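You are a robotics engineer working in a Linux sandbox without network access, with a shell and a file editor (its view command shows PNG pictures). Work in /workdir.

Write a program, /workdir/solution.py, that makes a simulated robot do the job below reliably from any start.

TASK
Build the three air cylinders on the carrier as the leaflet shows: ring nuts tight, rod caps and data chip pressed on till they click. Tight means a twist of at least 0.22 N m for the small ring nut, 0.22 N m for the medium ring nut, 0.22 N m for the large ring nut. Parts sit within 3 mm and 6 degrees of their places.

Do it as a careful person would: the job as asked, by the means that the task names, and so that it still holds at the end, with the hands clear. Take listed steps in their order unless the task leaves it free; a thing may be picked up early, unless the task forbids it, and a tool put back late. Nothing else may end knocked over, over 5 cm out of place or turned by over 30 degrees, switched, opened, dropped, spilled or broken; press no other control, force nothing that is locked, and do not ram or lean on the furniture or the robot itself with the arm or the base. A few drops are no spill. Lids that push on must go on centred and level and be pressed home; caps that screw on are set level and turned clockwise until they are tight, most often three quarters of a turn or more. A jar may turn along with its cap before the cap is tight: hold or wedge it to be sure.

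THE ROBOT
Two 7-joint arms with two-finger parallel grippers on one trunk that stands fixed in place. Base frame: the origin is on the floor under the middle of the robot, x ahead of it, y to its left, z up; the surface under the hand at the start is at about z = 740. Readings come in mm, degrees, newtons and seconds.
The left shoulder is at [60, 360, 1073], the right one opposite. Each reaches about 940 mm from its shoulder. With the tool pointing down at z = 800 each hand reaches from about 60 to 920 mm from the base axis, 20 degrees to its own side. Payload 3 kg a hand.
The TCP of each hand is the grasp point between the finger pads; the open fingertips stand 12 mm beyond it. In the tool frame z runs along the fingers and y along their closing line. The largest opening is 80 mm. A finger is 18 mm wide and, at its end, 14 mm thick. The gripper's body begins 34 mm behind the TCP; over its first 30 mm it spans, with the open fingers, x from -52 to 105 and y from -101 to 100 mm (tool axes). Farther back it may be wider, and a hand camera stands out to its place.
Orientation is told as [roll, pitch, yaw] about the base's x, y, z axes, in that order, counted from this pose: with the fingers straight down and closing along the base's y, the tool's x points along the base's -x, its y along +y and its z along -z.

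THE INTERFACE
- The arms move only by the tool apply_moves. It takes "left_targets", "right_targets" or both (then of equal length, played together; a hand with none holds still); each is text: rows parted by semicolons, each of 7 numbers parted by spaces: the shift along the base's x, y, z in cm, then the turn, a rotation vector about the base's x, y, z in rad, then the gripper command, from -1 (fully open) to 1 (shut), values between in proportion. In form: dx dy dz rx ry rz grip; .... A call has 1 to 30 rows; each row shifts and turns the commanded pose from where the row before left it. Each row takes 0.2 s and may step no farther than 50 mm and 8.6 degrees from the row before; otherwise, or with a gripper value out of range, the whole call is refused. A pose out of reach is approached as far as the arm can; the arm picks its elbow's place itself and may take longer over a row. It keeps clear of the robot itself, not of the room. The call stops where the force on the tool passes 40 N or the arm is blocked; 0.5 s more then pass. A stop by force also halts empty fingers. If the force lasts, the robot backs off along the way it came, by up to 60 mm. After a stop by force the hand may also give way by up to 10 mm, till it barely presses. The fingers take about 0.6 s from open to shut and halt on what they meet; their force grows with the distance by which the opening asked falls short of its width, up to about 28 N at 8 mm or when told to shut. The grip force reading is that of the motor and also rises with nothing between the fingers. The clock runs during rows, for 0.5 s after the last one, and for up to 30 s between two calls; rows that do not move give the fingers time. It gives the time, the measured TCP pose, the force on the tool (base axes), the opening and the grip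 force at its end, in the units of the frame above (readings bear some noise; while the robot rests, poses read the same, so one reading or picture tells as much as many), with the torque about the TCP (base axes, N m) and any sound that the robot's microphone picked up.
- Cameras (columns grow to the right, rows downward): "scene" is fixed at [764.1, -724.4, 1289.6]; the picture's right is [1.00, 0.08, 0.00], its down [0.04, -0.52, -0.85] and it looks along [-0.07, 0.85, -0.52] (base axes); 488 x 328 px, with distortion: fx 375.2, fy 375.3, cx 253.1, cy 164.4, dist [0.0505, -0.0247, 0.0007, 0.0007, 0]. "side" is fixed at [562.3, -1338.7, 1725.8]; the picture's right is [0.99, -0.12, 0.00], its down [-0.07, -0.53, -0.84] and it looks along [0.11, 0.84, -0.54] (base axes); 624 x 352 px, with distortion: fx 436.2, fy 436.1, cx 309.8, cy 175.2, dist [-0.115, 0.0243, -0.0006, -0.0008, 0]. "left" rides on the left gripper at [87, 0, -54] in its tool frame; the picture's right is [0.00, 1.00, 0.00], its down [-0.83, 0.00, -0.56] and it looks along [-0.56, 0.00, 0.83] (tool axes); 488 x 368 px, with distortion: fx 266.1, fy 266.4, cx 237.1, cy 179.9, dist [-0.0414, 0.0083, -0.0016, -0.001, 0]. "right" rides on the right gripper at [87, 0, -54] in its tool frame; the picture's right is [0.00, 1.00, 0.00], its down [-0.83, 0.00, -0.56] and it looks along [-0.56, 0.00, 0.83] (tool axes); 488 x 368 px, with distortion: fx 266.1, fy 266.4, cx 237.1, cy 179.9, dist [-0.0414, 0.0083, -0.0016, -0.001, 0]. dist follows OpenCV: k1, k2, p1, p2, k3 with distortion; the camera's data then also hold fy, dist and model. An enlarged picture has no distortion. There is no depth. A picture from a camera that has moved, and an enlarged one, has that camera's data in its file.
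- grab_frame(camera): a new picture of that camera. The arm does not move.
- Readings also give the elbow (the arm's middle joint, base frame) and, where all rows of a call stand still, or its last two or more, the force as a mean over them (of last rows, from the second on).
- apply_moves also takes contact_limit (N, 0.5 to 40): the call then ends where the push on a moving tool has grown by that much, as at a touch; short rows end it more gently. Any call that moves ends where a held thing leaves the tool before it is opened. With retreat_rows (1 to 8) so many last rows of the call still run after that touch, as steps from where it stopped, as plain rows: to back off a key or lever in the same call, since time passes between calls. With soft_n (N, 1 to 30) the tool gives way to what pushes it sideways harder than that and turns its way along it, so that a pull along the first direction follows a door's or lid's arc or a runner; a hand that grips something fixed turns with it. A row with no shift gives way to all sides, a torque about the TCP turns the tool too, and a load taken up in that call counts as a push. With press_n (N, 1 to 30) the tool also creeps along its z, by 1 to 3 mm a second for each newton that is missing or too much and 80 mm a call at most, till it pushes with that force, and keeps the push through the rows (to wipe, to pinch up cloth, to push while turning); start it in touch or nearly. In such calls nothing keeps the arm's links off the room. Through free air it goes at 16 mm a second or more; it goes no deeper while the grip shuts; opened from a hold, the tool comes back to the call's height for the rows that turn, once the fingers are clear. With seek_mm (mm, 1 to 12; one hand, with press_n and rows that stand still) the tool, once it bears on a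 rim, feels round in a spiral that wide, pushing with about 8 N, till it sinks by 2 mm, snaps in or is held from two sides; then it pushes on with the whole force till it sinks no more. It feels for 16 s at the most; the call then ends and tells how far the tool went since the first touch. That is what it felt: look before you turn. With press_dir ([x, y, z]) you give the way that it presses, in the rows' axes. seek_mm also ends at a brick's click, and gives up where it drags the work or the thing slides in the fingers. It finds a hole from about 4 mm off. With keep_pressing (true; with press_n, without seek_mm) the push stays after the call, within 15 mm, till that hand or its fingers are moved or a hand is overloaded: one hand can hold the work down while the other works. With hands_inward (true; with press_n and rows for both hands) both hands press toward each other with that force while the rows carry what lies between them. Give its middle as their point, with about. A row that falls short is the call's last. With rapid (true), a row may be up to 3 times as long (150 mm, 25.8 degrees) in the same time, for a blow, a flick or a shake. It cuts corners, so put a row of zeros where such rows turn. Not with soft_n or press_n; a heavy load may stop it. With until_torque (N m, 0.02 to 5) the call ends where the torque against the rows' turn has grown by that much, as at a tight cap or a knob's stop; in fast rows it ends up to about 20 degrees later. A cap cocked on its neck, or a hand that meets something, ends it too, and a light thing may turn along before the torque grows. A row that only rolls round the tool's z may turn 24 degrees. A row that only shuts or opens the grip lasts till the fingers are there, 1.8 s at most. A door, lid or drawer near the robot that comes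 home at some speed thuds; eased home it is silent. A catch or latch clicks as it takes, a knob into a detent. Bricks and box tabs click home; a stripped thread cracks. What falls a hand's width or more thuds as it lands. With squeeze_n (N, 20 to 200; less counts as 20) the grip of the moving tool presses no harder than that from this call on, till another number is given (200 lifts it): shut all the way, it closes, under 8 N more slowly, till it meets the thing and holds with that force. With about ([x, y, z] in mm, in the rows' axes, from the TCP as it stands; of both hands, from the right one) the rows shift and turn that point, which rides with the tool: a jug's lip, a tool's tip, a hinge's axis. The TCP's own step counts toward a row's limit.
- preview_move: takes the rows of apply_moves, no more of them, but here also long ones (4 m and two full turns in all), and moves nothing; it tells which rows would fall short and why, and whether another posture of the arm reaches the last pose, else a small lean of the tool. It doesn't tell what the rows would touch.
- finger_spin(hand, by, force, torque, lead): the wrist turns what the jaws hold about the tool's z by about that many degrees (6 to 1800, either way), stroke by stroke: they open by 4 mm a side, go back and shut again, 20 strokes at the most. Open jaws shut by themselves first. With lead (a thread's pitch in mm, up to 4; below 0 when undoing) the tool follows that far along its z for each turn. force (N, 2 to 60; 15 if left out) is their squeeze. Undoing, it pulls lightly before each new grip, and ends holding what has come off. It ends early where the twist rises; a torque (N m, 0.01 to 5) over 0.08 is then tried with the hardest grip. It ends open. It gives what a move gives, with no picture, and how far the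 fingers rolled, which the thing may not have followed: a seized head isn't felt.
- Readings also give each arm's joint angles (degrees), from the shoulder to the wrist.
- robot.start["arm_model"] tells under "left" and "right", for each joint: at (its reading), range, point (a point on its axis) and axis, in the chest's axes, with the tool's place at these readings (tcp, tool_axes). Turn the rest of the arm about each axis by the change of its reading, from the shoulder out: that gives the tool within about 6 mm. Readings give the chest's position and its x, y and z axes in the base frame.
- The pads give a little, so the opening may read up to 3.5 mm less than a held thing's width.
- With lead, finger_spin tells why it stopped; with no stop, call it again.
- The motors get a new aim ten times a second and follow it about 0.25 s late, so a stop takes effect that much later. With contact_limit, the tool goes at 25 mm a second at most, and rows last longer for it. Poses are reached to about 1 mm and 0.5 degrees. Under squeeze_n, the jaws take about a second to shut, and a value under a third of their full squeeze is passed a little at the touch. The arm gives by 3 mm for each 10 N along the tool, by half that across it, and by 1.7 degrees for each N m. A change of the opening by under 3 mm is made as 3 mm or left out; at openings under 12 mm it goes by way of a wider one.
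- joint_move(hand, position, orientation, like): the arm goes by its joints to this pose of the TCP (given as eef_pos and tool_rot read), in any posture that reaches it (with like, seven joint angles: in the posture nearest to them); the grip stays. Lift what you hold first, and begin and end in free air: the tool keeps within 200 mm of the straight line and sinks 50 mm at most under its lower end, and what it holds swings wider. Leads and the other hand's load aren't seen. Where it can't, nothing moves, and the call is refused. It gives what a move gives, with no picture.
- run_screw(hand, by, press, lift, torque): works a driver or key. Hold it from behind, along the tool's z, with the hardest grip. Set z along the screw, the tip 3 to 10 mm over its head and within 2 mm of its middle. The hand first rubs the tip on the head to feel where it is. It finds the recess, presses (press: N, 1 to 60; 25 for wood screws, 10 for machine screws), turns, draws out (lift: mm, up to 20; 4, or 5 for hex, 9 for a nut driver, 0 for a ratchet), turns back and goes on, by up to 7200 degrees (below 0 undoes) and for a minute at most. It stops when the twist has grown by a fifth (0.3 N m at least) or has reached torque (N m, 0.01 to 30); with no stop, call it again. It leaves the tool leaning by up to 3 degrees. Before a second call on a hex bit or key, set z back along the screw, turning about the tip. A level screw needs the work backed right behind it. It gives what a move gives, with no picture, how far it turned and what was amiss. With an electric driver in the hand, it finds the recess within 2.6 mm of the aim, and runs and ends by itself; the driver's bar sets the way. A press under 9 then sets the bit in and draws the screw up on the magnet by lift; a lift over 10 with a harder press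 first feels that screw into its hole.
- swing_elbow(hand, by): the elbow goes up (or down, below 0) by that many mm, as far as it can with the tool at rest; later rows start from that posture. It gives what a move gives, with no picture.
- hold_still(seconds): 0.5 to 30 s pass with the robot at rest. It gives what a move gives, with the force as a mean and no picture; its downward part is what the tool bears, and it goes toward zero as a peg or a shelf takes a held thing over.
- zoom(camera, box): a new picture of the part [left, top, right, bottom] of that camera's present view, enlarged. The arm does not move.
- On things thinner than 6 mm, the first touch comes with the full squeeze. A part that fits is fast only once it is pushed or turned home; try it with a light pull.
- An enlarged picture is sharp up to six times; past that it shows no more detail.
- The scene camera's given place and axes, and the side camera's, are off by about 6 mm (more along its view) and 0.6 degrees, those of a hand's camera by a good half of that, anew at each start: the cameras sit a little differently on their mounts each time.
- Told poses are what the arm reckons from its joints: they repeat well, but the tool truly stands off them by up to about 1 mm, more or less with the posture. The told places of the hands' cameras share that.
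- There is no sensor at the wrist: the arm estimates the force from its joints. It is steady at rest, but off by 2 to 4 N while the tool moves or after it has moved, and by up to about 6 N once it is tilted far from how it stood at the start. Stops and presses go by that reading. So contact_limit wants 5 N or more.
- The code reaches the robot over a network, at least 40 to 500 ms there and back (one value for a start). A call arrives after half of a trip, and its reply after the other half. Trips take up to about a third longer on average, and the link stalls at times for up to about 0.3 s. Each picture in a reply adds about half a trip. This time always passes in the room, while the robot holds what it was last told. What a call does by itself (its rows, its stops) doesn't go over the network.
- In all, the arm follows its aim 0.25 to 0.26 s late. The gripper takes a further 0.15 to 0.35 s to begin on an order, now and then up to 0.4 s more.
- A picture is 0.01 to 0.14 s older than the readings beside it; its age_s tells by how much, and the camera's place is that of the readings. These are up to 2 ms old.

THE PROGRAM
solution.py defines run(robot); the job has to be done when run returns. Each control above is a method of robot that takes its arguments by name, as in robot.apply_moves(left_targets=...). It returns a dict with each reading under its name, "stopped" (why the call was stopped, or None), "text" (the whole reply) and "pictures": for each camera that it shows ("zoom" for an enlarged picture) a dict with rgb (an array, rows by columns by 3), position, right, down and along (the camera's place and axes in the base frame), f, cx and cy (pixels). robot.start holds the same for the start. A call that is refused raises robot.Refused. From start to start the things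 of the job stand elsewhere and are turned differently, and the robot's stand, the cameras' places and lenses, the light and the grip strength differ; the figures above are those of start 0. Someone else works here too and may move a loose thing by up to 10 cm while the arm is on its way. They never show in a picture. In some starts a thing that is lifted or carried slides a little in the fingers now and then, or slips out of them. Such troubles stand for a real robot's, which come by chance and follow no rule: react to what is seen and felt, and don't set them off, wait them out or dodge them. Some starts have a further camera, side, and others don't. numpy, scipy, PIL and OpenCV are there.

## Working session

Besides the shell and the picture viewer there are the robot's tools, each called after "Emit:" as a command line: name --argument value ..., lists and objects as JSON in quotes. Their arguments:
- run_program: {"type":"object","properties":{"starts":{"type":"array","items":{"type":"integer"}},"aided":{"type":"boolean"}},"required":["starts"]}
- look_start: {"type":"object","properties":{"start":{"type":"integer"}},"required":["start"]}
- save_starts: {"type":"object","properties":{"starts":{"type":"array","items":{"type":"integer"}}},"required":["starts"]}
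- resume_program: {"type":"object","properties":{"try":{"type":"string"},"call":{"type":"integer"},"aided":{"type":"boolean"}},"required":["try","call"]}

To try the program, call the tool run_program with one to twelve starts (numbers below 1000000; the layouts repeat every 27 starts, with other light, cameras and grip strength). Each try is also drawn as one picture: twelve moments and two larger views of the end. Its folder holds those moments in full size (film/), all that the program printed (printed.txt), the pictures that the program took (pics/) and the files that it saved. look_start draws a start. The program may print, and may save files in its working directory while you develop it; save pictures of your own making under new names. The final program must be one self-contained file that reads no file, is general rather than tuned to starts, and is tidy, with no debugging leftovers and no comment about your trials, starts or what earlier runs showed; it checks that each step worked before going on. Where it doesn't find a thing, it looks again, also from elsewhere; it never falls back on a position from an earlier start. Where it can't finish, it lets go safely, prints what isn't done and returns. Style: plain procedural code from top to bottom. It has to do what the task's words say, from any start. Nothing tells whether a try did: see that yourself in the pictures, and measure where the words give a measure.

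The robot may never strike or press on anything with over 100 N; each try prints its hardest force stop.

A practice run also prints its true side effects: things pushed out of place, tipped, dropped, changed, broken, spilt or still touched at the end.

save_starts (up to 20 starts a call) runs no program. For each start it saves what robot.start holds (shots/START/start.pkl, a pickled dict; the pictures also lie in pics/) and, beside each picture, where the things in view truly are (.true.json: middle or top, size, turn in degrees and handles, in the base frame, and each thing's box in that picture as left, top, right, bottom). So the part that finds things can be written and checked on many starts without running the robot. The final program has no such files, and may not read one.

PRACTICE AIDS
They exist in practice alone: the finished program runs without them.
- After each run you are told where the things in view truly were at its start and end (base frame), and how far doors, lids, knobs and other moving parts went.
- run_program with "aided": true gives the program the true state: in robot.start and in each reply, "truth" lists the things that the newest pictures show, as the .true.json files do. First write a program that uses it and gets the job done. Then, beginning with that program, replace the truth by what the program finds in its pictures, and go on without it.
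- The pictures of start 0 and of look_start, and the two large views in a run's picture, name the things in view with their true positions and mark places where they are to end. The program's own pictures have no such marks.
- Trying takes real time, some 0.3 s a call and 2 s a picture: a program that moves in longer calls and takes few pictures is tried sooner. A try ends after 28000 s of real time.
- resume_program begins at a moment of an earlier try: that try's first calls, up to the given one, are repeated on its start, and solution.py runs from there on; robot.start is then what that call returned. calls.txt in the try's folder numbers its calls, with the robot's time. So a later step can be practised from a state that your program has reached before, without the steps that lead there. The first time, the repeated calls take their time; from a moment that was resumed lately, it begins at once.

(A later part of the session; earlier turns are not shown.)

```bash
cd /workdir && cat src/10_head.py src/30_motion.py src/90_run.py
```

```text
"""Builds three air cylinders on their carrier, step by step as the leaflet shows.

The hand cameras are calibrated on the carrier and find every part by its known shape. The left
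hand fits the parts; one that it cannot take upright is first set down within its reach.
Lengths are in mm and angles in degrees. A hand's pose is [x, y, z, yaw, pitch]: the fingers always
close along a level line, and a positive pitch points them away from the camera's side.
"""
from copy import copy
from types import SimpleNamespace

import cv2
import numpy as np
from scipy.optimize import least_squares
from scipy.spatial.transform import Rotation

# ---------------------------------------------------------------- the kit and the robot

SIZES = ("small", "medium", "large")
BORE = (12.5, 16.0, 20.0)
ROD = (5.0, 6.0, 8.0)
FOOT_TOP = 10.0
STEPS = ("barrel", "piston", "spring", "guide bush", "ring nut", "rod cap")

# Each colour is a weighting of red, green and blue; EITHER is a step in brightness of any sign.
BLUE, BLACK, RED, BRASS, GREEN, BRIGHT, EITHER = range(7)
WEIGHTS = np.array([[-.7, -.3, 1], [-.34, -.33, -.33], [1, -.5, -.5], [.8, .2, -1], [-.6, 1, -.4],
                    [.34, .33, .33], [.34, .33, .33]], np.float32)

# The carrier's frame has its origin on the table, under the middle pocket.
POCKETS = np.array([[0, 81.75], [0, 0], [0, -91.75]])
POCKET_HALF = (23.5, 27.0, 31.0)
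SOCKET = np.array([-44.87, 41.85])
PLATE_MIDDLE, PLATE_HALF = np.array([-9.0, -8.0]), np.array([54.0, 137.0])
PLATE_TOP, SOCKET_TOP, POCKET_TOP = 12.0, 18.5, 20.4

# The leaflet's frame has its origin at the middle of its lower edge.
LEAFLET_HALF, LEAFLET_LENGTH, LEAFLET_SLOPE = 219.0, 309.0, np.radians(60.4)

SHOULDER = {"left": np.array([60.0, 360, 1073]), "right": np.array([60.0, -360, 1073])}
UPPER_ARM, FOREARM = 327.0, 393.0
SIDE = {"left": 1, "right": -1}
OTHER = {"left": "right", "right": "left"}
LOOKOUTS = (("left", 640, 520, 0), ("left", 740, 420, 20), ("right", 690, -200, -15), ("right", 640, 0, 0),
            ("left", 520, 380, 0), ("right", 520, -240, 0), ("left", 600, 140, 0), ("left", 720, 600, -50),
            ("right", 700, -330, 50), ("left", 740, 250, 50), ("left", 700, 150, -50))
TOOL_DOWN = np.diag([-1.0, 1, -1])
UP = np.array([0.0, 0, 1])

world = SimpleNamespace()


class Trouble(Exception):
    """A step cannot be done."""


class Stuck(Trouble):
    """A part cannot be fitted the way it is held."""


class Lost(Trouble):
    """A part is not where it should be."""

    def __init__(self, part, how):
        super().__init__(f"the {part.name} {how}")
        self.part = part


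def make_part(kind, size):
    """A part's shape in its own frame, which has its origin under the middle of its foot.

    solid: stacked cylinders (radius, bottom, top). rings: (radius, height, colour, inward), with
    the way from the edge into that colour as (outward, upward). sides: (radius, bottom, top,
    colour). width and hold: the diameter that the fingers take, and the TCP's height on the part.
    tilts: the ways it can rest on the table. steady: the tilt from which it tips back onto its foot.
    waist: the height at which it is taken once it has toppled. mouth: the radius of the opening
    under a part whose two ends have much the same outline.
    """
    bore, rod, colour = BORE[size], ROD[size], (BLUE, BLACK, RED)[size]
    part = SimpleNamespace(kind=kind, size=size, name=f"{SIZES[size]} {kind}", colour=colour, foot=0.0,
                           inner=[], tilts=(0, 90, 180), steady=45.0, waist=8.0, mouth=0.0,
                           pos=None, axes=np.eye(3), fitted=False)
    if kind == "barrel":
        r = bore + 4
        part.foot, part.width, part.hold = bore + 4.9, 2 * r, 57.0
        part.tilts, part.steady, part.waist = (0, 91), 26.0, 42.0
        part.solid = [(r - .4, 0, 50), (r, 50, 62)]
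        part.rings = []
        part.inner = [(r, 50.4, colour, (0, -1)), (r - .27, 62, EITHER, (-1, 0)), (bore - .1, 60.8, BLACK, (-1, 0))]
        part.sides = [(r - .4, 11, 49, colour), (r + .15, 51, 61, EITHER)]
    elif kind == "piston":
        r = bore - .4
        part.colour, part.width, part.hold = EITHER, 2 * rod, 88.0
        part.tilts, part.steady, part.waist = (0, 90 + bearing([83, r - rod])), 22.0, 60.0
        part.solid = [(r, 0, 12), (rod - .08, 12, 94.8), (rod - 1.25, 94.8, 96)]
        part.rings = [(rod - .08, 94.8, EITHER, (-1, -1))]
        part.inner = [(r + .4, 5.6, BLACK, (0, 1)), (r, 7.9, BLACK, (0, -1)), (r + .1, 12.2, EITHER, (-1, 0)),
                      (rod - 1.25, 96, EITHER, (-1, 0))]
        part.sides = [(rod - .08, 14, 94, EITHER)]
    elif kind == "spring":
        r = rod + 4.05
        part.width, part.hold = 2 * r, 33.0
        part.tilts, part.steady, part.waist = (0, 90), 26.0, 20.0
        part.solid = [(r, 2.2, 32.2)]
        part.rings = [(r, 2.2, colour, (-1, 1)), (r, 32.2, colour, (-1, -1))]
        part.sides = [(r, 3, 31, colour)]
    elif kind == "guide bush":
        r, boss = bore + 3.25, rod + 4.42
        part.colour, part.width, part.hold = BRASS, 2 * boss, 23.0
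        part.tilts = (0, 90 + bearing([13, r - boss]), 180)
        part.solid = [(bore - .4, 0, 6), (r, 6, 9), (boss, 9, 22)]
        part.rings = [(r, 6, BRASS, (-1, 1)), (r, 9, BRASS, (-1, -1)), (boss, 22, BRASS, (-1, -1))]
        part.inner = [(rod + .25, 22.1, BLACK, (-1, 0)), (rod + .25, -.1, BLACK, (-1, 0))]
        part.sides = [(boss, 10, 21, BRASS)]
    elif kind == "ring nut":
        r = bore + 8.2
        part.width, part.hold, part.steady, part.mouth = 2 * r + .6, 21.0, 60.0, bore + 4.3
        part.solid = [(r, .5, 16)]
        part.rings = [(r, .5, colour, (-1, 1)), (r, 16, colour, (-1, -1))]
        part.inner = [(rod + 5.6, 16.1, EITHER, (-1, 0)), (part.mouth, .4, EITHER, (-1, 0))]
        part.sides = [(r + .05, 1, 15, colour)]
    elif kind == "rod cap":
        r = rod + 3.96
        part.width, part.hold, part.mouth = 2 * r, 17.0, rod + .25
        part.solid = [(r, 0, 15), (r - 1.8, 15, 17)]
        part.rings = [(r, 0, colour, (-1, 1)), (r, 15, colour, (-1, -1)), (r - 1.8, 17, colour, (-1, -1))]
        part.sides = [(r, 1, 14, colour)]
    else:
        part.name, part.colour, part.width, part.hold = kind, GREEN, 18.0, 20.5
        part.solid = [(8.93, 1.2, 16), (8.2, 16, 17)]
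        part.rings = [(8.93, 1.2, GREEN, (-1, 1)), (8.93, 16, GREEN, (-1, -1)), (8.2, 17, GREEN, (-1, -1))]
        part.sides = [(8.93, 2, 15, GREEN)]
    part.height = part.solid[-1][2]
    part.radius = max(max(r for r, _, _ in part.solid), part.foot * np.sqrt(2))
    return part


def make_fixture(kind, pos, yaw):
    """The carrier or the leaflet."""
    return SimpleNamespace(kind=kind, name=kind, pos=pos, axes=about_z(yaw), height=2 * POCKET_TOP, radius=120.0,
                           fitted=False)


# ---------------------------------------------------------------- geometry

def unit(v):
    return v / (np.linalg.norm(v, axis=-1, keepdims=True) + 1e-12)


def turn(rotvec):
    return Rotation.from_rotvec(rotvec, degrees=True).as_matrix()


def about_z(angle):
    c, s = np.cos(np.radians(angle)), np.sin(np.radians(angle))
    return np.array([[c, -s, 0], [s, c, 0], [0, 0, 1]])


def bearing(v):
    return np.degrees(np.arctan2(v[1], v[0]))


def wrap(angle, period=360.0):
    return (angle + period / 2) % period - period / 2


def tool_axes(pose):
    return about_z(pose[3]) @ turn([0, -pose[4], 0]) @ TOOL_DOWN


def middle(part):
    return part.pos + part.axes[:, 2] * part.height / 2


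def tilt_of(axes):
    return np.degrees(np.arccos(np.clip(axes[2, 2], -1, 1)))


def upright(part):
    """Whether a part stands rather than lies."""
    return tilt_of(part.axes) < 45


def solids_of(part):
    """The part as stacked cylinders, with one round its square foot."""
    return part.solid + ([(part.foot * 1.4, 0, FOOT_TOP)] if part.foot else [])


def underside(part, axes):
    """How far the part reaches below its origin when it is turned so."""
    slant = np.hypot(axes[0, 2], axes[1, 2])
    return max(r * slant - z * axes[2, 2] for r, *ends in part.solid + [(part.foot, 0, 0)] for z in ends)


def resting(part, axes):
    """Where the origin of a part that is turned so lies, seen from the spot on the table under its middle."""
    return np.array([*(-axes[:2, 2] * part.height / 2), underside(part, axes)])


def propped(part):
    """Whether a loose part rests on more than the bare table."""
    aloft = part.pos[2] - underside(part, part.axes) > world.table + 1.5
    return not part.fitted and (aloft or min(abs(tilt_of(part.axes) - tilt) for tilt in part.tilts) > 1)


def apart(a, b):
    return np.linalg.norm((a - b)[..., :2], axis=-1)


def on_carrier(xy, height):
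    return world.carrier.pos + world.carrier.axes @ np.array([xy[0], xy[1], height])


def cuts_box(low, high, a, b):
    """Which of the segments from a to b pass through an upright box."""
    d = np.where(np.abs(b - a) < 1e-9, 1e-9, b - a)
    t0, t1 = (np.asarray(low) - a) / d, (np.asarray(high) - a) / d
    return np.maximum(np.minimum(t0, t1).max(-1), 0) < np.minimum(np.maximum(t0, t1).min(-1), 1)


def cuts_part(part, a, b, grow=0.0):
    """Which of the segments from a to b, in the part's frame, pass through it."""
    a, b = np.broadcast_arrays(a, b)
    d = np.where(np.abs(b - a) < 1e-9, 1e-9, b - a)
    nearest = -(a[..., :2] * d[..., :2]).sum(-1) / (d[..., :2] ** 2).sum(-1)
    hit = np.zeros(a.shape[:-1], bool)
    for r, bottom, top in part.solid:
        t0, t1 = (bottom - grow - a[..., 2]) / d[..., 2], (top + grow - a[..., 2]) / d[..., 2]
        t0, t1 = np.maximum(np.minimum(t0, t1), 0), np.minimum(np.maximum(t0, t1), 1)
        t = np.minimum(np.maximum(nearest, t0), t1)[..., None]
        hit |= (t0 < t1) & (((a[..., :2] + t * d[..., :2]) ** 2).sum(-1) < (r + grow) ** 2)
    if part.foot:
        half = part.foot + grow
        hit |= cuts_box([-half, -half, .9 - grow], [half, half, FOOT_TOP + grow], a, b)
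    return hit


def finger_boxes(opening):
    """Both fingers as boxes (low corner, high corner) in the tool's frame."""
    h = opening / 2
    one = [([-9, h, -6.3], [9, h + 14.5, 12.2]), ([-10, h + 7, -15], [10, h + 21, -6.3]),
           ([-11, h + 11, -22], [11, h + 25, -15]), ([-11, h, -34], [11, h + 27, -22])]
    return one + [([lo[0], -hi[1], lo[2]], [hi[0], -lo[1], hi[2]]) for lo, hi in one]


# ---------------------------------------------------------------- moving the arms

def reading(hand, name):
    return np.array(world.reply[f"{hand}_{name}"], float)


def opening_of(hand):
    return float(reading(hand, "grip_width"))


def tool_of(hand):
    rotation = Rotation.from_euler("xyz", reading(hand, "tool_rot"), degrees=True)
    return reading(hand, "eef_pos"), rotation.as_matrix() @ TOOL_DOWN


def as_pose(hand, tcp, tool):
    """The pose of a tool near the present one, with the yaw counted on past half a turn."""
    yaw = world.yaw[hand] + wrap(bearing(tool[:, 1]) - 90 - world.yaw[hand])
    return np.array([*tcp, yaw, np.degrees(np.arctan2(tool[:, 2] @ about_z(yaw)[:, 0], -tool[2, 2]))])


def pose_of(hand):
    return as_pose(hand, *tool_of(hand))


def aim_of(hand):
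    return as_pose(hand, *world.aim[hand])


def raised(pose, by):
    return pose + np.array([0, 0, by, 0, 0])


def take_reply(hand, reply, astray=False):
    """Notes a reply, and the pose that the next rows will count from."""
    world.reply = reply
    world.heard += [line for line in reply["text"].splitlines() if line.startswith("heard")]
    (tcp, tool), (aim, axes) = tool_of(hand), world.aim[hand]
    free = np.linalg.norm(reading(hand, "wrist_force")) < 5.5
    if astray or reply["stopped"] or (free and (np.linalg.norm(tcp - aim) > 2 or np.abs(tool - axes).max() > .025)):
        world.aim[hand] = (tcp, tool)


def rows_for(hand, poses):
    """The argument that takes a hand through the poses, one row each."""
    rows, (tcp, tool) = [], world.aim[hand]
    for pose in poses:
        spin = Rotation.from_matrix(tool_axes(pose) @ tool.T).as_rotvec()
        rows.append([*(pose[:3] - tcp) / 10, *spin, 1 - world.opening[hand] / 40])
        tcp, tool = pose[:3], tool_axes(pose)
    return {f"{hand}_targets": "; ".join(" ".join(f"{v:.5f}" for v in row) for row in rows)}


def send(hand, poses, **options):
    """Plays one row per pose. Gives why the arm stopped early, or None."""
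    for first in range(0, len(poses), 24):
        some = leg(aim_of(hand), poses[first], 45, 8) + poses[first + 1:first + 24]
        reply = world.robot.apply_moves(**rows_for(hand, some), **options)
        world.aim[hand], world.yaw[hand] = (some[-1][:3], tool_axes(some[-1])), some[-1][3]
        take_reply(hand, reply, "press_n" in options)
        part = world.held[hand]
        if part is not None and ("left the tool" in (reply["stopped"] or "") or opening_of(hand) < part.span - 5):
            world.held[hand], world.opening[hand] = None, min(80.0, part.span + 10)
            part.pos, part.axes = carried(pose_of(hand), part.grip)
            raise Lost(part, "slipped out of the fingers")
        if world.reply["stopped"]:
            return world.reply["stopped"]
    return None


def leg(start, end, step=36.0, swing=6.5):
    """Poses along a straight line, eased in and out."""
    change = end - start
    length = max(np.linalg.norm(change[:3]) / step, np.hypot(change[3], change[4]) / swing)
    count = int(np.ceil(length))
    weights = np.ones(max(count, 1)) if count < 2 else np.array([.4, *np.ones(count - 1), .45, .15])
    return list(start + np.outer(np.cumsum(weights) / weights.sum(), change))


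def move(hand, *waypoints, step=36.0, **options):
    """Moves through the waypoints. Gives why the arm stopped early, or None."""
    poses = [aim_of(hand)]
    for waypoint in waypoints:
        poses += leg(poses[-1], np.array(waypoint, float), step)
    return send(hand, poses[1:] + poses[-1:], **options)


def set_fingers(hand, opening):
    """Opens the fingers to that width, or shuts them on what lies between them."""
    world.opening[hand] = float(np.clip(opening, 0, 80))
    row = f"0 0 0 0 0 0 {1 - world.opening[hand] / 40:.4f}"
    take_reply(hand, world.robot.apply_moves(**{f"{hand}_targets": row}))


# ---------------------------------------------------------------- the whole job

def begin(robot):
    world.robot, world.reply = robot, robot.start
    world.lens = {hand: robot.start["pictures"][hand] for hand in SIDE}
    world.mount = {hand: told_mount(world.lens[hand], hand) for hand in SIDE}
    world.opening = {hand: 80.0 for hand in SIDE}
    world.aim = {hand: tool_of(hand) for hand in SIDE}
    world.yaw = {hand: 0.0 for hand in SIDE}
    world.held = {hand: None for hand in SIDE}
    world.heard = []
    world.table, world.front, world.carrier, world.leaflet = 740.0, 500.0, None, None
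    world.parts = [make_part("data chip", 0)] + [make_part(kind, size) for kind in STEPS for size in range(3)]


def build(part):
    """Fits one part; takes it afresh if it sticks, and finds it again if it gets lost on the way."""
    for _ in range(6):
        try:
            if world.held["left"] is not None:
                set_down("left", part)
            return fit_in(part)
        except Stuck as stuck:
            print(f"{stuck}; taking it afresh")
        except Lost as lost:
            print(f"{lost}; looking for it")
            find_again(lost.part)
    raise Trouble(f"the {part.name} could not be fitted")


def withdraw():
    """Puts down whatever is held and takes both hands away from the work."""
    for hand in SIDE:
        try:
            if world.held[hand] is not None:
                set_down(hand, world.held[hand])
            if world.carrier is not None:
                park(hand)
        except (Trouble, world.robot.Refused) as trouble:
            print(f"the {hand} hand could not withdraw: {trouble}")


def run(robot):
    begin(robot)
    done = 0
    try:
        survey()
        for part in world.parts:
            build(part)
            done += 1
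    except (Trouble, robot.Refused) as trouble:
        print(f"stopped: {trouble}")
    withdraw()
    if done < len(world.parts):
        print("not done: " + ", ".join(part.name for part in world.parts[done:]))
    else:
        print("the three cylinders are built")
```

```bash
cd /workdir && cat src/50_handle.py; cat dev.py xd.py
```

```text
# ---------------------------------------------------------------- choosing a grasp

def span_of(part):
    """The diameter that the fingers take on a part, the way it rests."""
    return part.width if upright(part) else 2 * next(r for r, _, top in part.solid if top > part.waist)


def tips_below(slant):
    """How far the fingertips reach below the TCP when the hand leans so."""
    return 12.2 * np.cos(np.radians(slant)) + 9 * np.sin(np.radians(abs(slant)))


def grasp_pose(part, yaw, pitch, short=0.0, aside=0.0, higher=0.0):
    """The pose that takes a part; the hand may stop a little short of its axis, or stand beside or above it."""
    axis, level = part.axes[:, 2], about_z(yaw)
    point = part.pos + part.waist * axis + 2 * UP
    if upright(part):
        slant = pitch + bearing([axis[2], axis @ level[:, 0]])
        tips, floor = tips_below(slant), 10.8 if part.kind == "guide bush" else 3.0
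        point = part.pos + axis * max(part.hold - max(12.2 - tips, 0) - 3 * (abs(slant) > 4), floor + tips)
        point -= level[:, 0] * (np.sign(slant) * short + 3 * np.sin(np.radians(slant)))
    point[2] = max(point[2] + higher, part.pos[2] - underside(part, part.axes) + 1.5 + tips_below(pitch))
    return np.array([*(point + aside * level[:, 1]), yaw, pitch])


def grasp_room(hand, part, pose, opening, columns):
    """The least gap round the hand while it takes the part."""
    points = np.vstack([hand_points(hand, pose, width) for width in np.arange(opening, span_of(part), -20)])
    body = points[((points - pose[:3]) @ tool_axes(pose))[:, 2] < -33]
    if body[:, 2].min() < world.table + 4:
        return 0.0
    x, y, z = ((body - part.pos) @ part.axes).T
    own = min(np.max([np.hypot(x, y) - r, bottom - z, z - top], 0).min() for r, bottom, top in solids_of(part))
    return min(clearance(points, columns), own + 3)


def grip_on(part, tcp, tool):
    return (part.pos - tcp) @ tool, tool.T @ part.axes


def pose_for(grip, pos, yaw):
    """The hand's pose at that yaw which holds a part upright at pos."""
    lean = grip[1][:, 2]
    pose = np.array([0, 0, 0, yaw, np.degrees(np.arctan2(-lean[0], -lean[2]))])
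    pose[4] *= abs(pose[4]) > 1.2
    pose[:3] = pos - tool_axes(pose) @ grip[0]
    return pose


def resting_pose(part, grip, place, yaw, tilt=0.0):
    """The pose that rests a held part at a place, as near to that tilt as the table lets the hand lean."""
    pose = pose_for(grip, place, yaw)
    pose[4] = np.clip(pose[4] - np.sign(pose[4]) * tilt, -72, 72)
    while True:
        pos, axes = carried(pose, grip)
        pose[:3] += place + resting(part, axes) - pos
        lacking = place[2] - pose[2] + max(tips_below(pose[4]) + 1.2, (BODY @ -tool_axes(pose)[2]).max() + 5.5)
        if lacking < 5 or abs(pose[4]) < 2:
            return raised(pose, max(lacking, 0))
        pose[4] -= 2 * np.sign(pose[4])


def tilt_left(part, grip):
    """The tilt that is left when a part that is held so is stood up as far as it can be."""
    return tilt_of(carried(resting_pose(part, grip, np.zeros(3), 0.0), grip)[1])


def squared(part, pose):
    """The part as it lies once fingers in this pose have shut on it and turned it square to them."""
    trial, across, axis = copy(part), tool_axes(pose)[:, 1], part.axes[:, 2]
    rotation = turn(np.degrees(np.cross(axis, unit(axis - across * (axis @ across)))))
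    pivot = part.pos + axis * ((pose[:3] - part.pos) @ axis)
    trial.pos = pivot + rotation @ (part.pos - pivot) - across * ((pivot - pose[:3]) @ across)
    trial.axes = rotation @ part.axes
    return trial


def grasp_options(hand, part, pitch):
    """The hand's grasps at that pitch that are within reach."""
    ahead, span, axis = bearing(part.pos - SHOULDER[hand]), span_of(part), part.axes[:, 2]
    erect = tilt_of(part.axes) < 3
    direct = erect and hand == "left" and not pitch
    yaws = ahead + SIDE[hand] * np.arange(-207.5, 100, 7.5)
    for yaw in yaws if erect else yaws + wrap(bearing(axis) - yaws[0], 7.5):
        skew = np.arcsin(abs(axis @ about_z(yaw)[:, 1]))
        if np.degrees(skew) > (16 if part.height > 25 and not upright(part) else 8):
            continue
        pose = grasp_pose(part, yaw, pitch)
        short = 5.0 if pitch and upright(part) and stretch(hand, pose) > 708 else 0.0
        cost = strain(hand, grasp_pose(part, yaw, pitch, short)) + (0 if direct else 9) + np.degrees(skew) / 1.5
        if cost == np.inf:
            continue
        left = 0.0 if erect else tilt_left(part, grip_on(squared(part, pose), pose[:3], tool_axes(pose)))
        width = span / np.cos(skew) + 18 * np.tan(skew)
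        variants = [(16, 0, 0), (9, 0, 0)] + ([(9, 0, 5)] if propped(part) and not upright(part) else [])
        variants += [(9, aside, 0) for aside in (10, -10, 20, -20) if part.height < 20 and width + 2 * abs(aside) < 71]
        for play, aside, higher in variants:
            yield SimpleNamespace(hand=hand, pose=grasp_pose(part, yaw, pitch, short, aside, higher), width=width,
                                  opening=min(80.0, width + play + 2 * abs(aside)), direct=direct,
                                  stands=left < part.steady,
                                  cost=cost + left / 2 + (16 - play) / 3 + abs(aside) / 4 + higher / 2)


def grasps(part, *leave_out, hands=tuple(SIDE), pitches=(0, 12, -12, 22, -22, 27, 32, -32, 42, -42, 50, -50, -58)):
    """Ways to take the part where it rests, best first."""
    columns, found, best = obstacles(part, *leave_out), [], -np.inf
    options = [option for hand in hands for pitch in pitches for option in grasp_options(hand, part, pitch)]
    for grasp in sorted(options, key=lambda option: option.cost):
        if 14.5 - grasp.cost < best - 2:
            break
        grasp.room = room = grasp_room(grasp.hand, part, grasp.pose, grasp.opening, columns)
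        if room > 2:
            grasp.merit = min(room, 12) + min(room, 25) / 10 - 3 * max(0.0, 5 - room) - grasp.cost
            found.append(grasp)
            best = max(best, grasp.merit)
    return sorted(found, key=lambda grasp: -grasp.merit)


def room_for(ways):
    return ways[0].room if ways else 0.0


def hover(part, pose):
    """The pose from which the hand comes down on a part."""
    return raised(pose, max(25.0, columns_of(part)[:, 3].max() + 28 - pose[2]))


# ---------------------------------------------------------------- taking and setting down parts

def check_grip(hand, part):
    """Looks how the part sits in the fingers. Gives whether it was seen there."""
    tcp, tool = tool_of(hand)
    part.pos, part.axes = tcp + tool @ part.grip[0], tool @ part.grip[1]
    view, best = close_up(hand, part, 8), (None, None, 0.0)
    for spread in ((1.5, .7, 1.5, .3, 2, 1.5), (3, .7, 5, .3, 7, 3)):
        spread = (*spread[:5], spread[5] if part.foot else .01)
        fit = fit_part(part, [view], spread, tool, tcp + 3 * tool[:, 2])
        best = fit if fit[2] > best[2] + .05 else best
        if best[2] > .75:
            break
    if best[2] > .4:
        part.pos, part.axes = best[:2]
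        part.grip = grip_on(part, tcp, tool)
    return best[2] > .4


def pick(part, ways):
    """Takes the part with the best grasp that the arm reaches. Gives that grasp, or None if the part lies otherwise."""
    for grasp in ways[:12]:
        park(OTHER[grasp.hand])
        if in_reach(grasp.hand, hover(part, grasp.pose), grasp.pose):
            break
    else:
        raise Trouble(f"neither hand can get at the {part.name}")
    hand, planned, axis = grasp.hand, middle(part), part.axes[:, 2]
    world.opening[hand], part.span = grasp.opening, span_of(part)
    travel(hand, hover(part, grasp.pose))
    if not spot_part(hand, part):
        raise Lost(part, "is not where it was")
    if part.axes[:, 2] @ axis < .99:
        return None
    pose = grasp.pose + np.array([*(middle(part) - planned), 0, 0])
    blocked = move(hand, raised(hover(part, pose), -5), pose, step=5, contact_limit=10)
    if not blocked or pose_of(hand)[2] < pose[2] + 1.5:
        set_fingers(hand, 0)
    if world.opening[hand] or not part.span - 4.5 < opening_of(hand) < grasp.width + 1.3:
        set_fingers(hand, grasp.opening)
        move(hand, hover(part, pose), step=15)
        raise Lost(part, "did not come between the fingers")
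    gripped = squared(part, pose_of(hand))
    part.pos, part.axes = gripped.pos, gripped.axes
    spot_part(hand, part, .8)
    part.grip, world.held[hand] = grip_on(part, *tool_of(hand)), part
    move(hand, raised(aim_of(hand), 15), step=8)
    check_grip(hand, part)
    return grasp


def let_go(hand, part, rise=30.0):
    part.pos, part.axes = carried(pose_of(hand), part.grip)
    world.held[hand] = None
    set_fingers(hand, part.span + 10)
    move(hand, raised(aim_of(hand), 8), raised(aim_of(hand), rise), step=15)


def ranked_spots(hand, part, tilt, keep_from):
    """Free places on the table for a held part, the roomy and near ones first."""
    columns, spots = obstacles(part), table_spots((world.front, 800), (-240, 600), 15.0)
    gaps = (apart(spots[:, None, :2], columns[:, :2]) - columns[:, 2]).min(1)
    gaps = np.min([gaps, carrier_gap(spots) - 10, leaflet_gap(spots) - 40], 0)
    gaps -= max(part.radius, part.height / 2 if tilt else 0)
    usable = (gaps > 12) & (np.maximum(apart(spots, SHOULDER["left"]), apart(spots, SHOULDER[hand])) < 770)
    if tilt:
        usable &= spots[:, 0] > world.front + 40
    if keep_from is not None:
        usable &= (apart(spots, keep_from) > 160) & (apart(spots, on_carrier(SOCKET, 0)) > 160)
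    spots, gaps = spots[usable], gaps[usable]
    return spots[np.argsort(apart(spots, part.pos) / 40 - np.minimum(gaps, 45))]


def free_spot(hand, part, tilt, keep_from):
    """Where the hand can set its part down at that tilt for the left hand to take it: (place, yaw), or None."""
    columns, stand_in, found = obstacles(part), make_part(part.kind, part.size), []
    for place in ranked_spots(hand, part, tilt, keep_from)[:150:5]:
        yaws, taking = bearing(place - SHOULDER[hand]) + SIDE[hand] * np.arange(-180, 100, 20), None
        poses = [resting_pose(part, part.grip, place, yaw, tilt) for yaw in yaws]
        costs = [strain(hand, pose) + abs(pose[3] - aim_of(hand)[3]) / 30 for pose in poses]
        for cost, pose in sorted(zip(costs, poses), key=lambda option: option[0]):
            stand_in.axes = about_z(bearing(carried(pose, part.grip)[1][:, 2])) @ turn([0, tilt, 0])
            stand_in.pos = place + resting(part, stand_in.axes)
            room = grasp_room(hand, stand_in, pose, part.span + 10, columns) if cost < np.inf else 0.0
            if room > 2 and (tilt or taking is None):
                ways = grasps(stand_in, part, hands=["left"], pitches=(27, -42) if tilt else (0,))
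                taking = room_for([way for way in ways if way.stands])
            if room > 2 and taking > 2:
                if min(room, taking) > 8 and in_reach(hand, raised(pose, 14), pose):
                    return place, pose[3]
                found.append((min(room, taking), place, pose))
    for _, place, pose in sorted(found, key=lambda option: -option[0])[:12]:
        if in_reach(hand, raised(pose, 14), pose):
            return place, pose[3]
    return None


def set_down(hand, part, keep_from=None):
    """Stands the held part on a free spot, or lays it there if it cannot be stood up the way it is held."""
    for tilt in part.tilts[:2]:
        spot = free_spot(hand, part, tilt, keep_from) if tilt or tilt_left(part, part.grip) < part.steady else None
        if spot is not None:
            break
    else:
        raise Trouble(f"there is no room to set the {part.name} down")
    travel(hand, raised(resting_pose(part, part.grip, *spot, tilt), 14))
    seen = check_grip(hand, part)
    pose = resting_pose(part, part.grip, *spot, tilt)
    move(hand, raised(pose, 5), raised(pose, -1), step=2.5, contact_limit=8)
    let_go(hand, part)
    if seen and tilt_of(part.axes) < 5.5:
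        part.pos[2], part.axes = world.table, about_z(bearing(part.axes[:, 0]))
    else:
        find_again(part)


def in_the_way(part, room):
    """A loose neighbour that is easier to take than the part and leaves more room once it is gone, or None."""
    near = [p for p in loose() if p is not part and apart(p.pos, part.pos) < 150]
    if room >= 5 or room_for(grasps(part, *near)) <= room + 2:
        return None
    near.sort(key=lambda p: apart(p.pos, part.pos) / p.height)
    return next((p for p in near if room_for(grasps(p)) > room + 2), None)


def fetch(part):
    """Ends with the left hand holding the part upright; first moves it, or a neighbour, where that is needed."""
    for _ in range(9):
        ways = grasps(part)
        if room_for(ways) < 8:
            look_round(part.pos)
            ways = grasps(part)
        neighbour = in_the_way(part, room_for(ways))
        if neighbour is not None:
            if grasp := pick(neighbour, grasps(neighbour)):
                set_down(grasp.hand, neighbour, part.pos)
        elif grasp := pick(part, ways):
            if grasp.direct:
                return
            set_down(grasp.hand, part)
    raise Trouble(f"the {part.name} cannot be taken upright")
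# ---- development only
import pickle, time, os, sys
np.set_printoptions(precision=2,suppress=True,linewidth=200)
DEV=SimpleNamespace(n=0,calls=0,fits=[],truth={},was=set())
def P(name): return next(p for p in world.parts if p.name==name)
def st(h='left'):
    r=world.reply
    extra=' | '.join(l for l in r['text'].split('\n') if not l.startswith(('left_','right_','chest','time_s')) and 'joints allow' not in l)
    extra=extra.replace('the force on the tool changed by as much as was asked; the commanded pose now lies on the row\'s line, as far along as the tool got','touch')
    return f"[{DEV.calls}] t={r['time_s']} {pose_of(h)} F={r[h+'_wrist_force']} M={r[h+'_moment']} j={[round(v) for v in r[h+'_joint angles']]} w={r[h+'_grip_width']} gf={r[h+'_finger_force']} {extra}"
class Counter:
    def __init__(s,r): s._r=r; s.start=r.start; s.Refused=r.Refused
    def __getattr__(s,n):
        f=getattr(s._r,n)
        def g(**k):
            r=f(**k); DEV.calls+=1
            for t in r.get('truth',[]) if isinstance(r,dict) else []:
                c=np.array(t['centre'],float); old=DEV.truth.get(t['name']); DEV.truth[t['name']]=c
                held=any(p is not None and p.name==t['name'] for p in world.held.values())
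                if old is not None and np.linalg.norm(c-old)>3 and not held and t['name'] not in DEV.was: print(f'!! [{DEV.calls}] moved',t['name'],old,'->',c,{k:v for k,v in t.items() if k not in('name','centre','box')})
                (DEV.was.add if held else DEV.was.discard)(t['name'])
            DEV.was|={p.name for p in world.held.values() if p is not None}
            if r.get('stopped') or 'heard' in r['text']: print(f'!  [{DEV.calls}]',str(r.get('stopped'))[:110],[l for l in r['text'].splitlines() if l.startswith('heard')])
            return r
        return g
def overlay(view,part,pos,axes):
    im=np.ascontiguousarray(view.rgb[:,:,::-1])
    e=outline(part,pos,axes,view)
    for u,v in project(view,pos+e[:,:3]@axes.T): cv2.circle(im,(int(u*16),int(v*16)),12,(0,255,0),-1,cv2.LINE_AA,4)
    return im
_fit_part=fit_part
def fit_part(part,views,spread,frame=None,pivot=None):
    pos,axes,sup=_fit_part(part,views,spread,frame,pivot)
    if part.kind not in('carrier','leaflet') and getattr(DEV,'verbose',True):
        DEV.n+=1
        os.makedirs('fits',exist_ok=True)
        im=overlay(views[0],part,pos,axes); cv2.putText(im,f'{DEV.n} {part.name} {sup:.2f}',(4,28),0,.6,(0,255,255),2)
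        cv2.imwrite(f'fits/{DEV.n:03d}.jpg',im)
        print(f'   fit {DEV.n} {part.name}{" (held)" if frame is not None else ""} sup={sup:.2f} pos={pos} d={pos-part.pos} tilt={np.degrees(axes[:2,2])} yaw={bearing(axes[:,0]):.1f}')
        if sup<.72: pickle.dump((part,[vars(v) for v in views],spread,frame,pivot,world.parts,(pos,axes,sup)),open(f'fits/{DEV.n:03d}.pkl','wb'))
    return pos,axes,sup
def save(tag):
    d={k:v for k,v in vars(world).items() if k not in('robot','reply')}
    pickle.dump((d,DEV.calls,DEV.n),open(f'state_{tag}.pkl','wb')); print(f'== state {tag} at call {DEV.calls}')
def restore(robot,path):
    d,DEV.calls,DEV.n=pickle.load(open('/workdir/runs/'+path,'rb'))
    vars(world).update(d); world.robot=Counter(robot); world.reply=robot.start
    for i,p in enumerate(world.parts):
        q=make_part(p.kind,p.size); q.span=q.width
        for a in ('pos','axes','fitted','grip','span'):
            if hasattr(p,a): setattr(q,a,getattr(p,a))
        world.parts[i]=q
        for h in SIDE:
            if world.held[h] is p: world.held[h]=q
    if not hasattr(world,'yaw'): world.yaw={h:SIDE[h]*reading(h,'joint angles')[6] for h in SIDE}
    world.carrier.name='carrier'; world.leaflet.name='leaflet'
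def rel(part): return foot_of(part)
def tr(word):
    for t in world.robot.grab_frame(camera='left').get('truth',[]):
        if word in t['name']: print('   T',t['name'],t['centre'],t['yaw'],t['tilt'],{k:v for k,v in t.items() if k not in('name','centre','yaw','tilt','size','foot_top_z')})
# ---- logging wrappers (development only)
def _wrap(name,after):
    f=globals()[name]
    def g(*a,**k):
        r=f(*a,**k); after(r,*a,**k); return r
    globals()[name]=g
def _surveyed(r):
    DEV.verbose=True
    print('survey',world.reply['time_s'],round(time.process_time()),world.carrier.pos,world.leaflet.pos,round(bearing(world.leaflet.axes[:,0])))
    for t in world.robot.start.get('truth',[]):
        d=P(t['name']).pos[:2]-t['centre'][:2]
        if np.linalg.norm(d)>3: print('  off',t['name'],d)
    save('survey')
_wrap('survey',_surveyed)
_wrap('line_up',lambda r,part:print('LINED',part.name,rel(part),part.grip[0],st()))
_wrap('lower',lambda r,part,h:print('LOW',round(r,1),rel(part),st()))
_wrap('press',lambda r,*f:print('PRESSED',f,st()))
_wrap('centre',lambda r,part,g,n:print('CENTRED',g,n,rel(part)))
_wrap('look_round',lambda r,p:print('!! LOOKED ROUND',p))
_wrap('spin',lambda r,*a,**k:print('SPIN',a,st()))
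_wrap('wrench',lambda r,*a,**k:print('WRENCH',round(r,2),st()))
_wrap('pick',lambda r,part,*a:print('PICKED',r.hand,part.name,f'room {r.room:.0f}',part.grip[0],part.grip[1][:,2],st(r.hand)) if r else print('REPLAN',part.name,part.axes[:,2]))
_wrap('set_down',lambda r,hand,part,*a:print('SET',hand,part.name,part.pos))
_wrap('let_go',lambda r,hand,part,*a:print('LETGO',hand,'tilt',round(np.degrees(np.arccos(min(1,part.axes[2,2])))),'wound',round(winding(hand,pose_of(hand))),'bend',round(forearm_slope(hand,pose_of(hand))-pose_of(hand)[4]*np.cos(np.radians(winding(hand,pose_of(hand))))),st(hand)))
_wrap('build',lambda r,part:save(part.name.replace(' ','_')))
_find_again=find_again
def find_again(part):
    print('!!! LOST',part.name,part.pos,st(),st('right')); save(f'lost{DEV.calls}')
    for t in world.robot.grab_frame(camera='scene').get('truth',[]):
        if t['name']==part.name or t.get('tilt'): print('   T',t)
    _find_again(part); print('!!! FOUND',part.name,middle(part),part.axes[:,2])
_run=run
def job(robot): _run(Counter(robot))
def run(robot):
    DEV.verbose=False
    out=sys.stdout; sys.stdout=open('log.txt','w',buffering=1)
    try: job(robot)
    except Exception:
        import traceback; traceback.print_exc(file=sys.stdout); print('stopped: CRASH',repr(sys.exc_info()[1]))
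    finally:
        sys.stdout=out
        L=open('log.txt').read().splitlines()
        for l in [l for l in L if l.startswith(('!! [','!!! L','stopped','not done','the '))][-5:]: print(l[:170])
        print('cpu',round(time.process_time()))
_identify=identify
def identify(view,part,place,toppled):
    was=DEV.verbose; DEV.verbose=False
    r=_identify(view,part,place,toppled); DEV.verbose=was
    if was: print(f'   ident [{DEV.calls}] {part.name} at {place.round()} -> {r[3].name} {r[0]:.2f} {r[1]+r[2][:,2]*r[3].height/2} tilt {tilt_of(r[2]):.0f}')
    return r
_free_spot=free_spot
def free_spot(hand,part,tilt,keep):
    r=_free_spot(hand,part,tilt,keep); print('SPOT',hand,part.name,tilt,r,'left',round(tilt_left(part,part.grip))); return r
```

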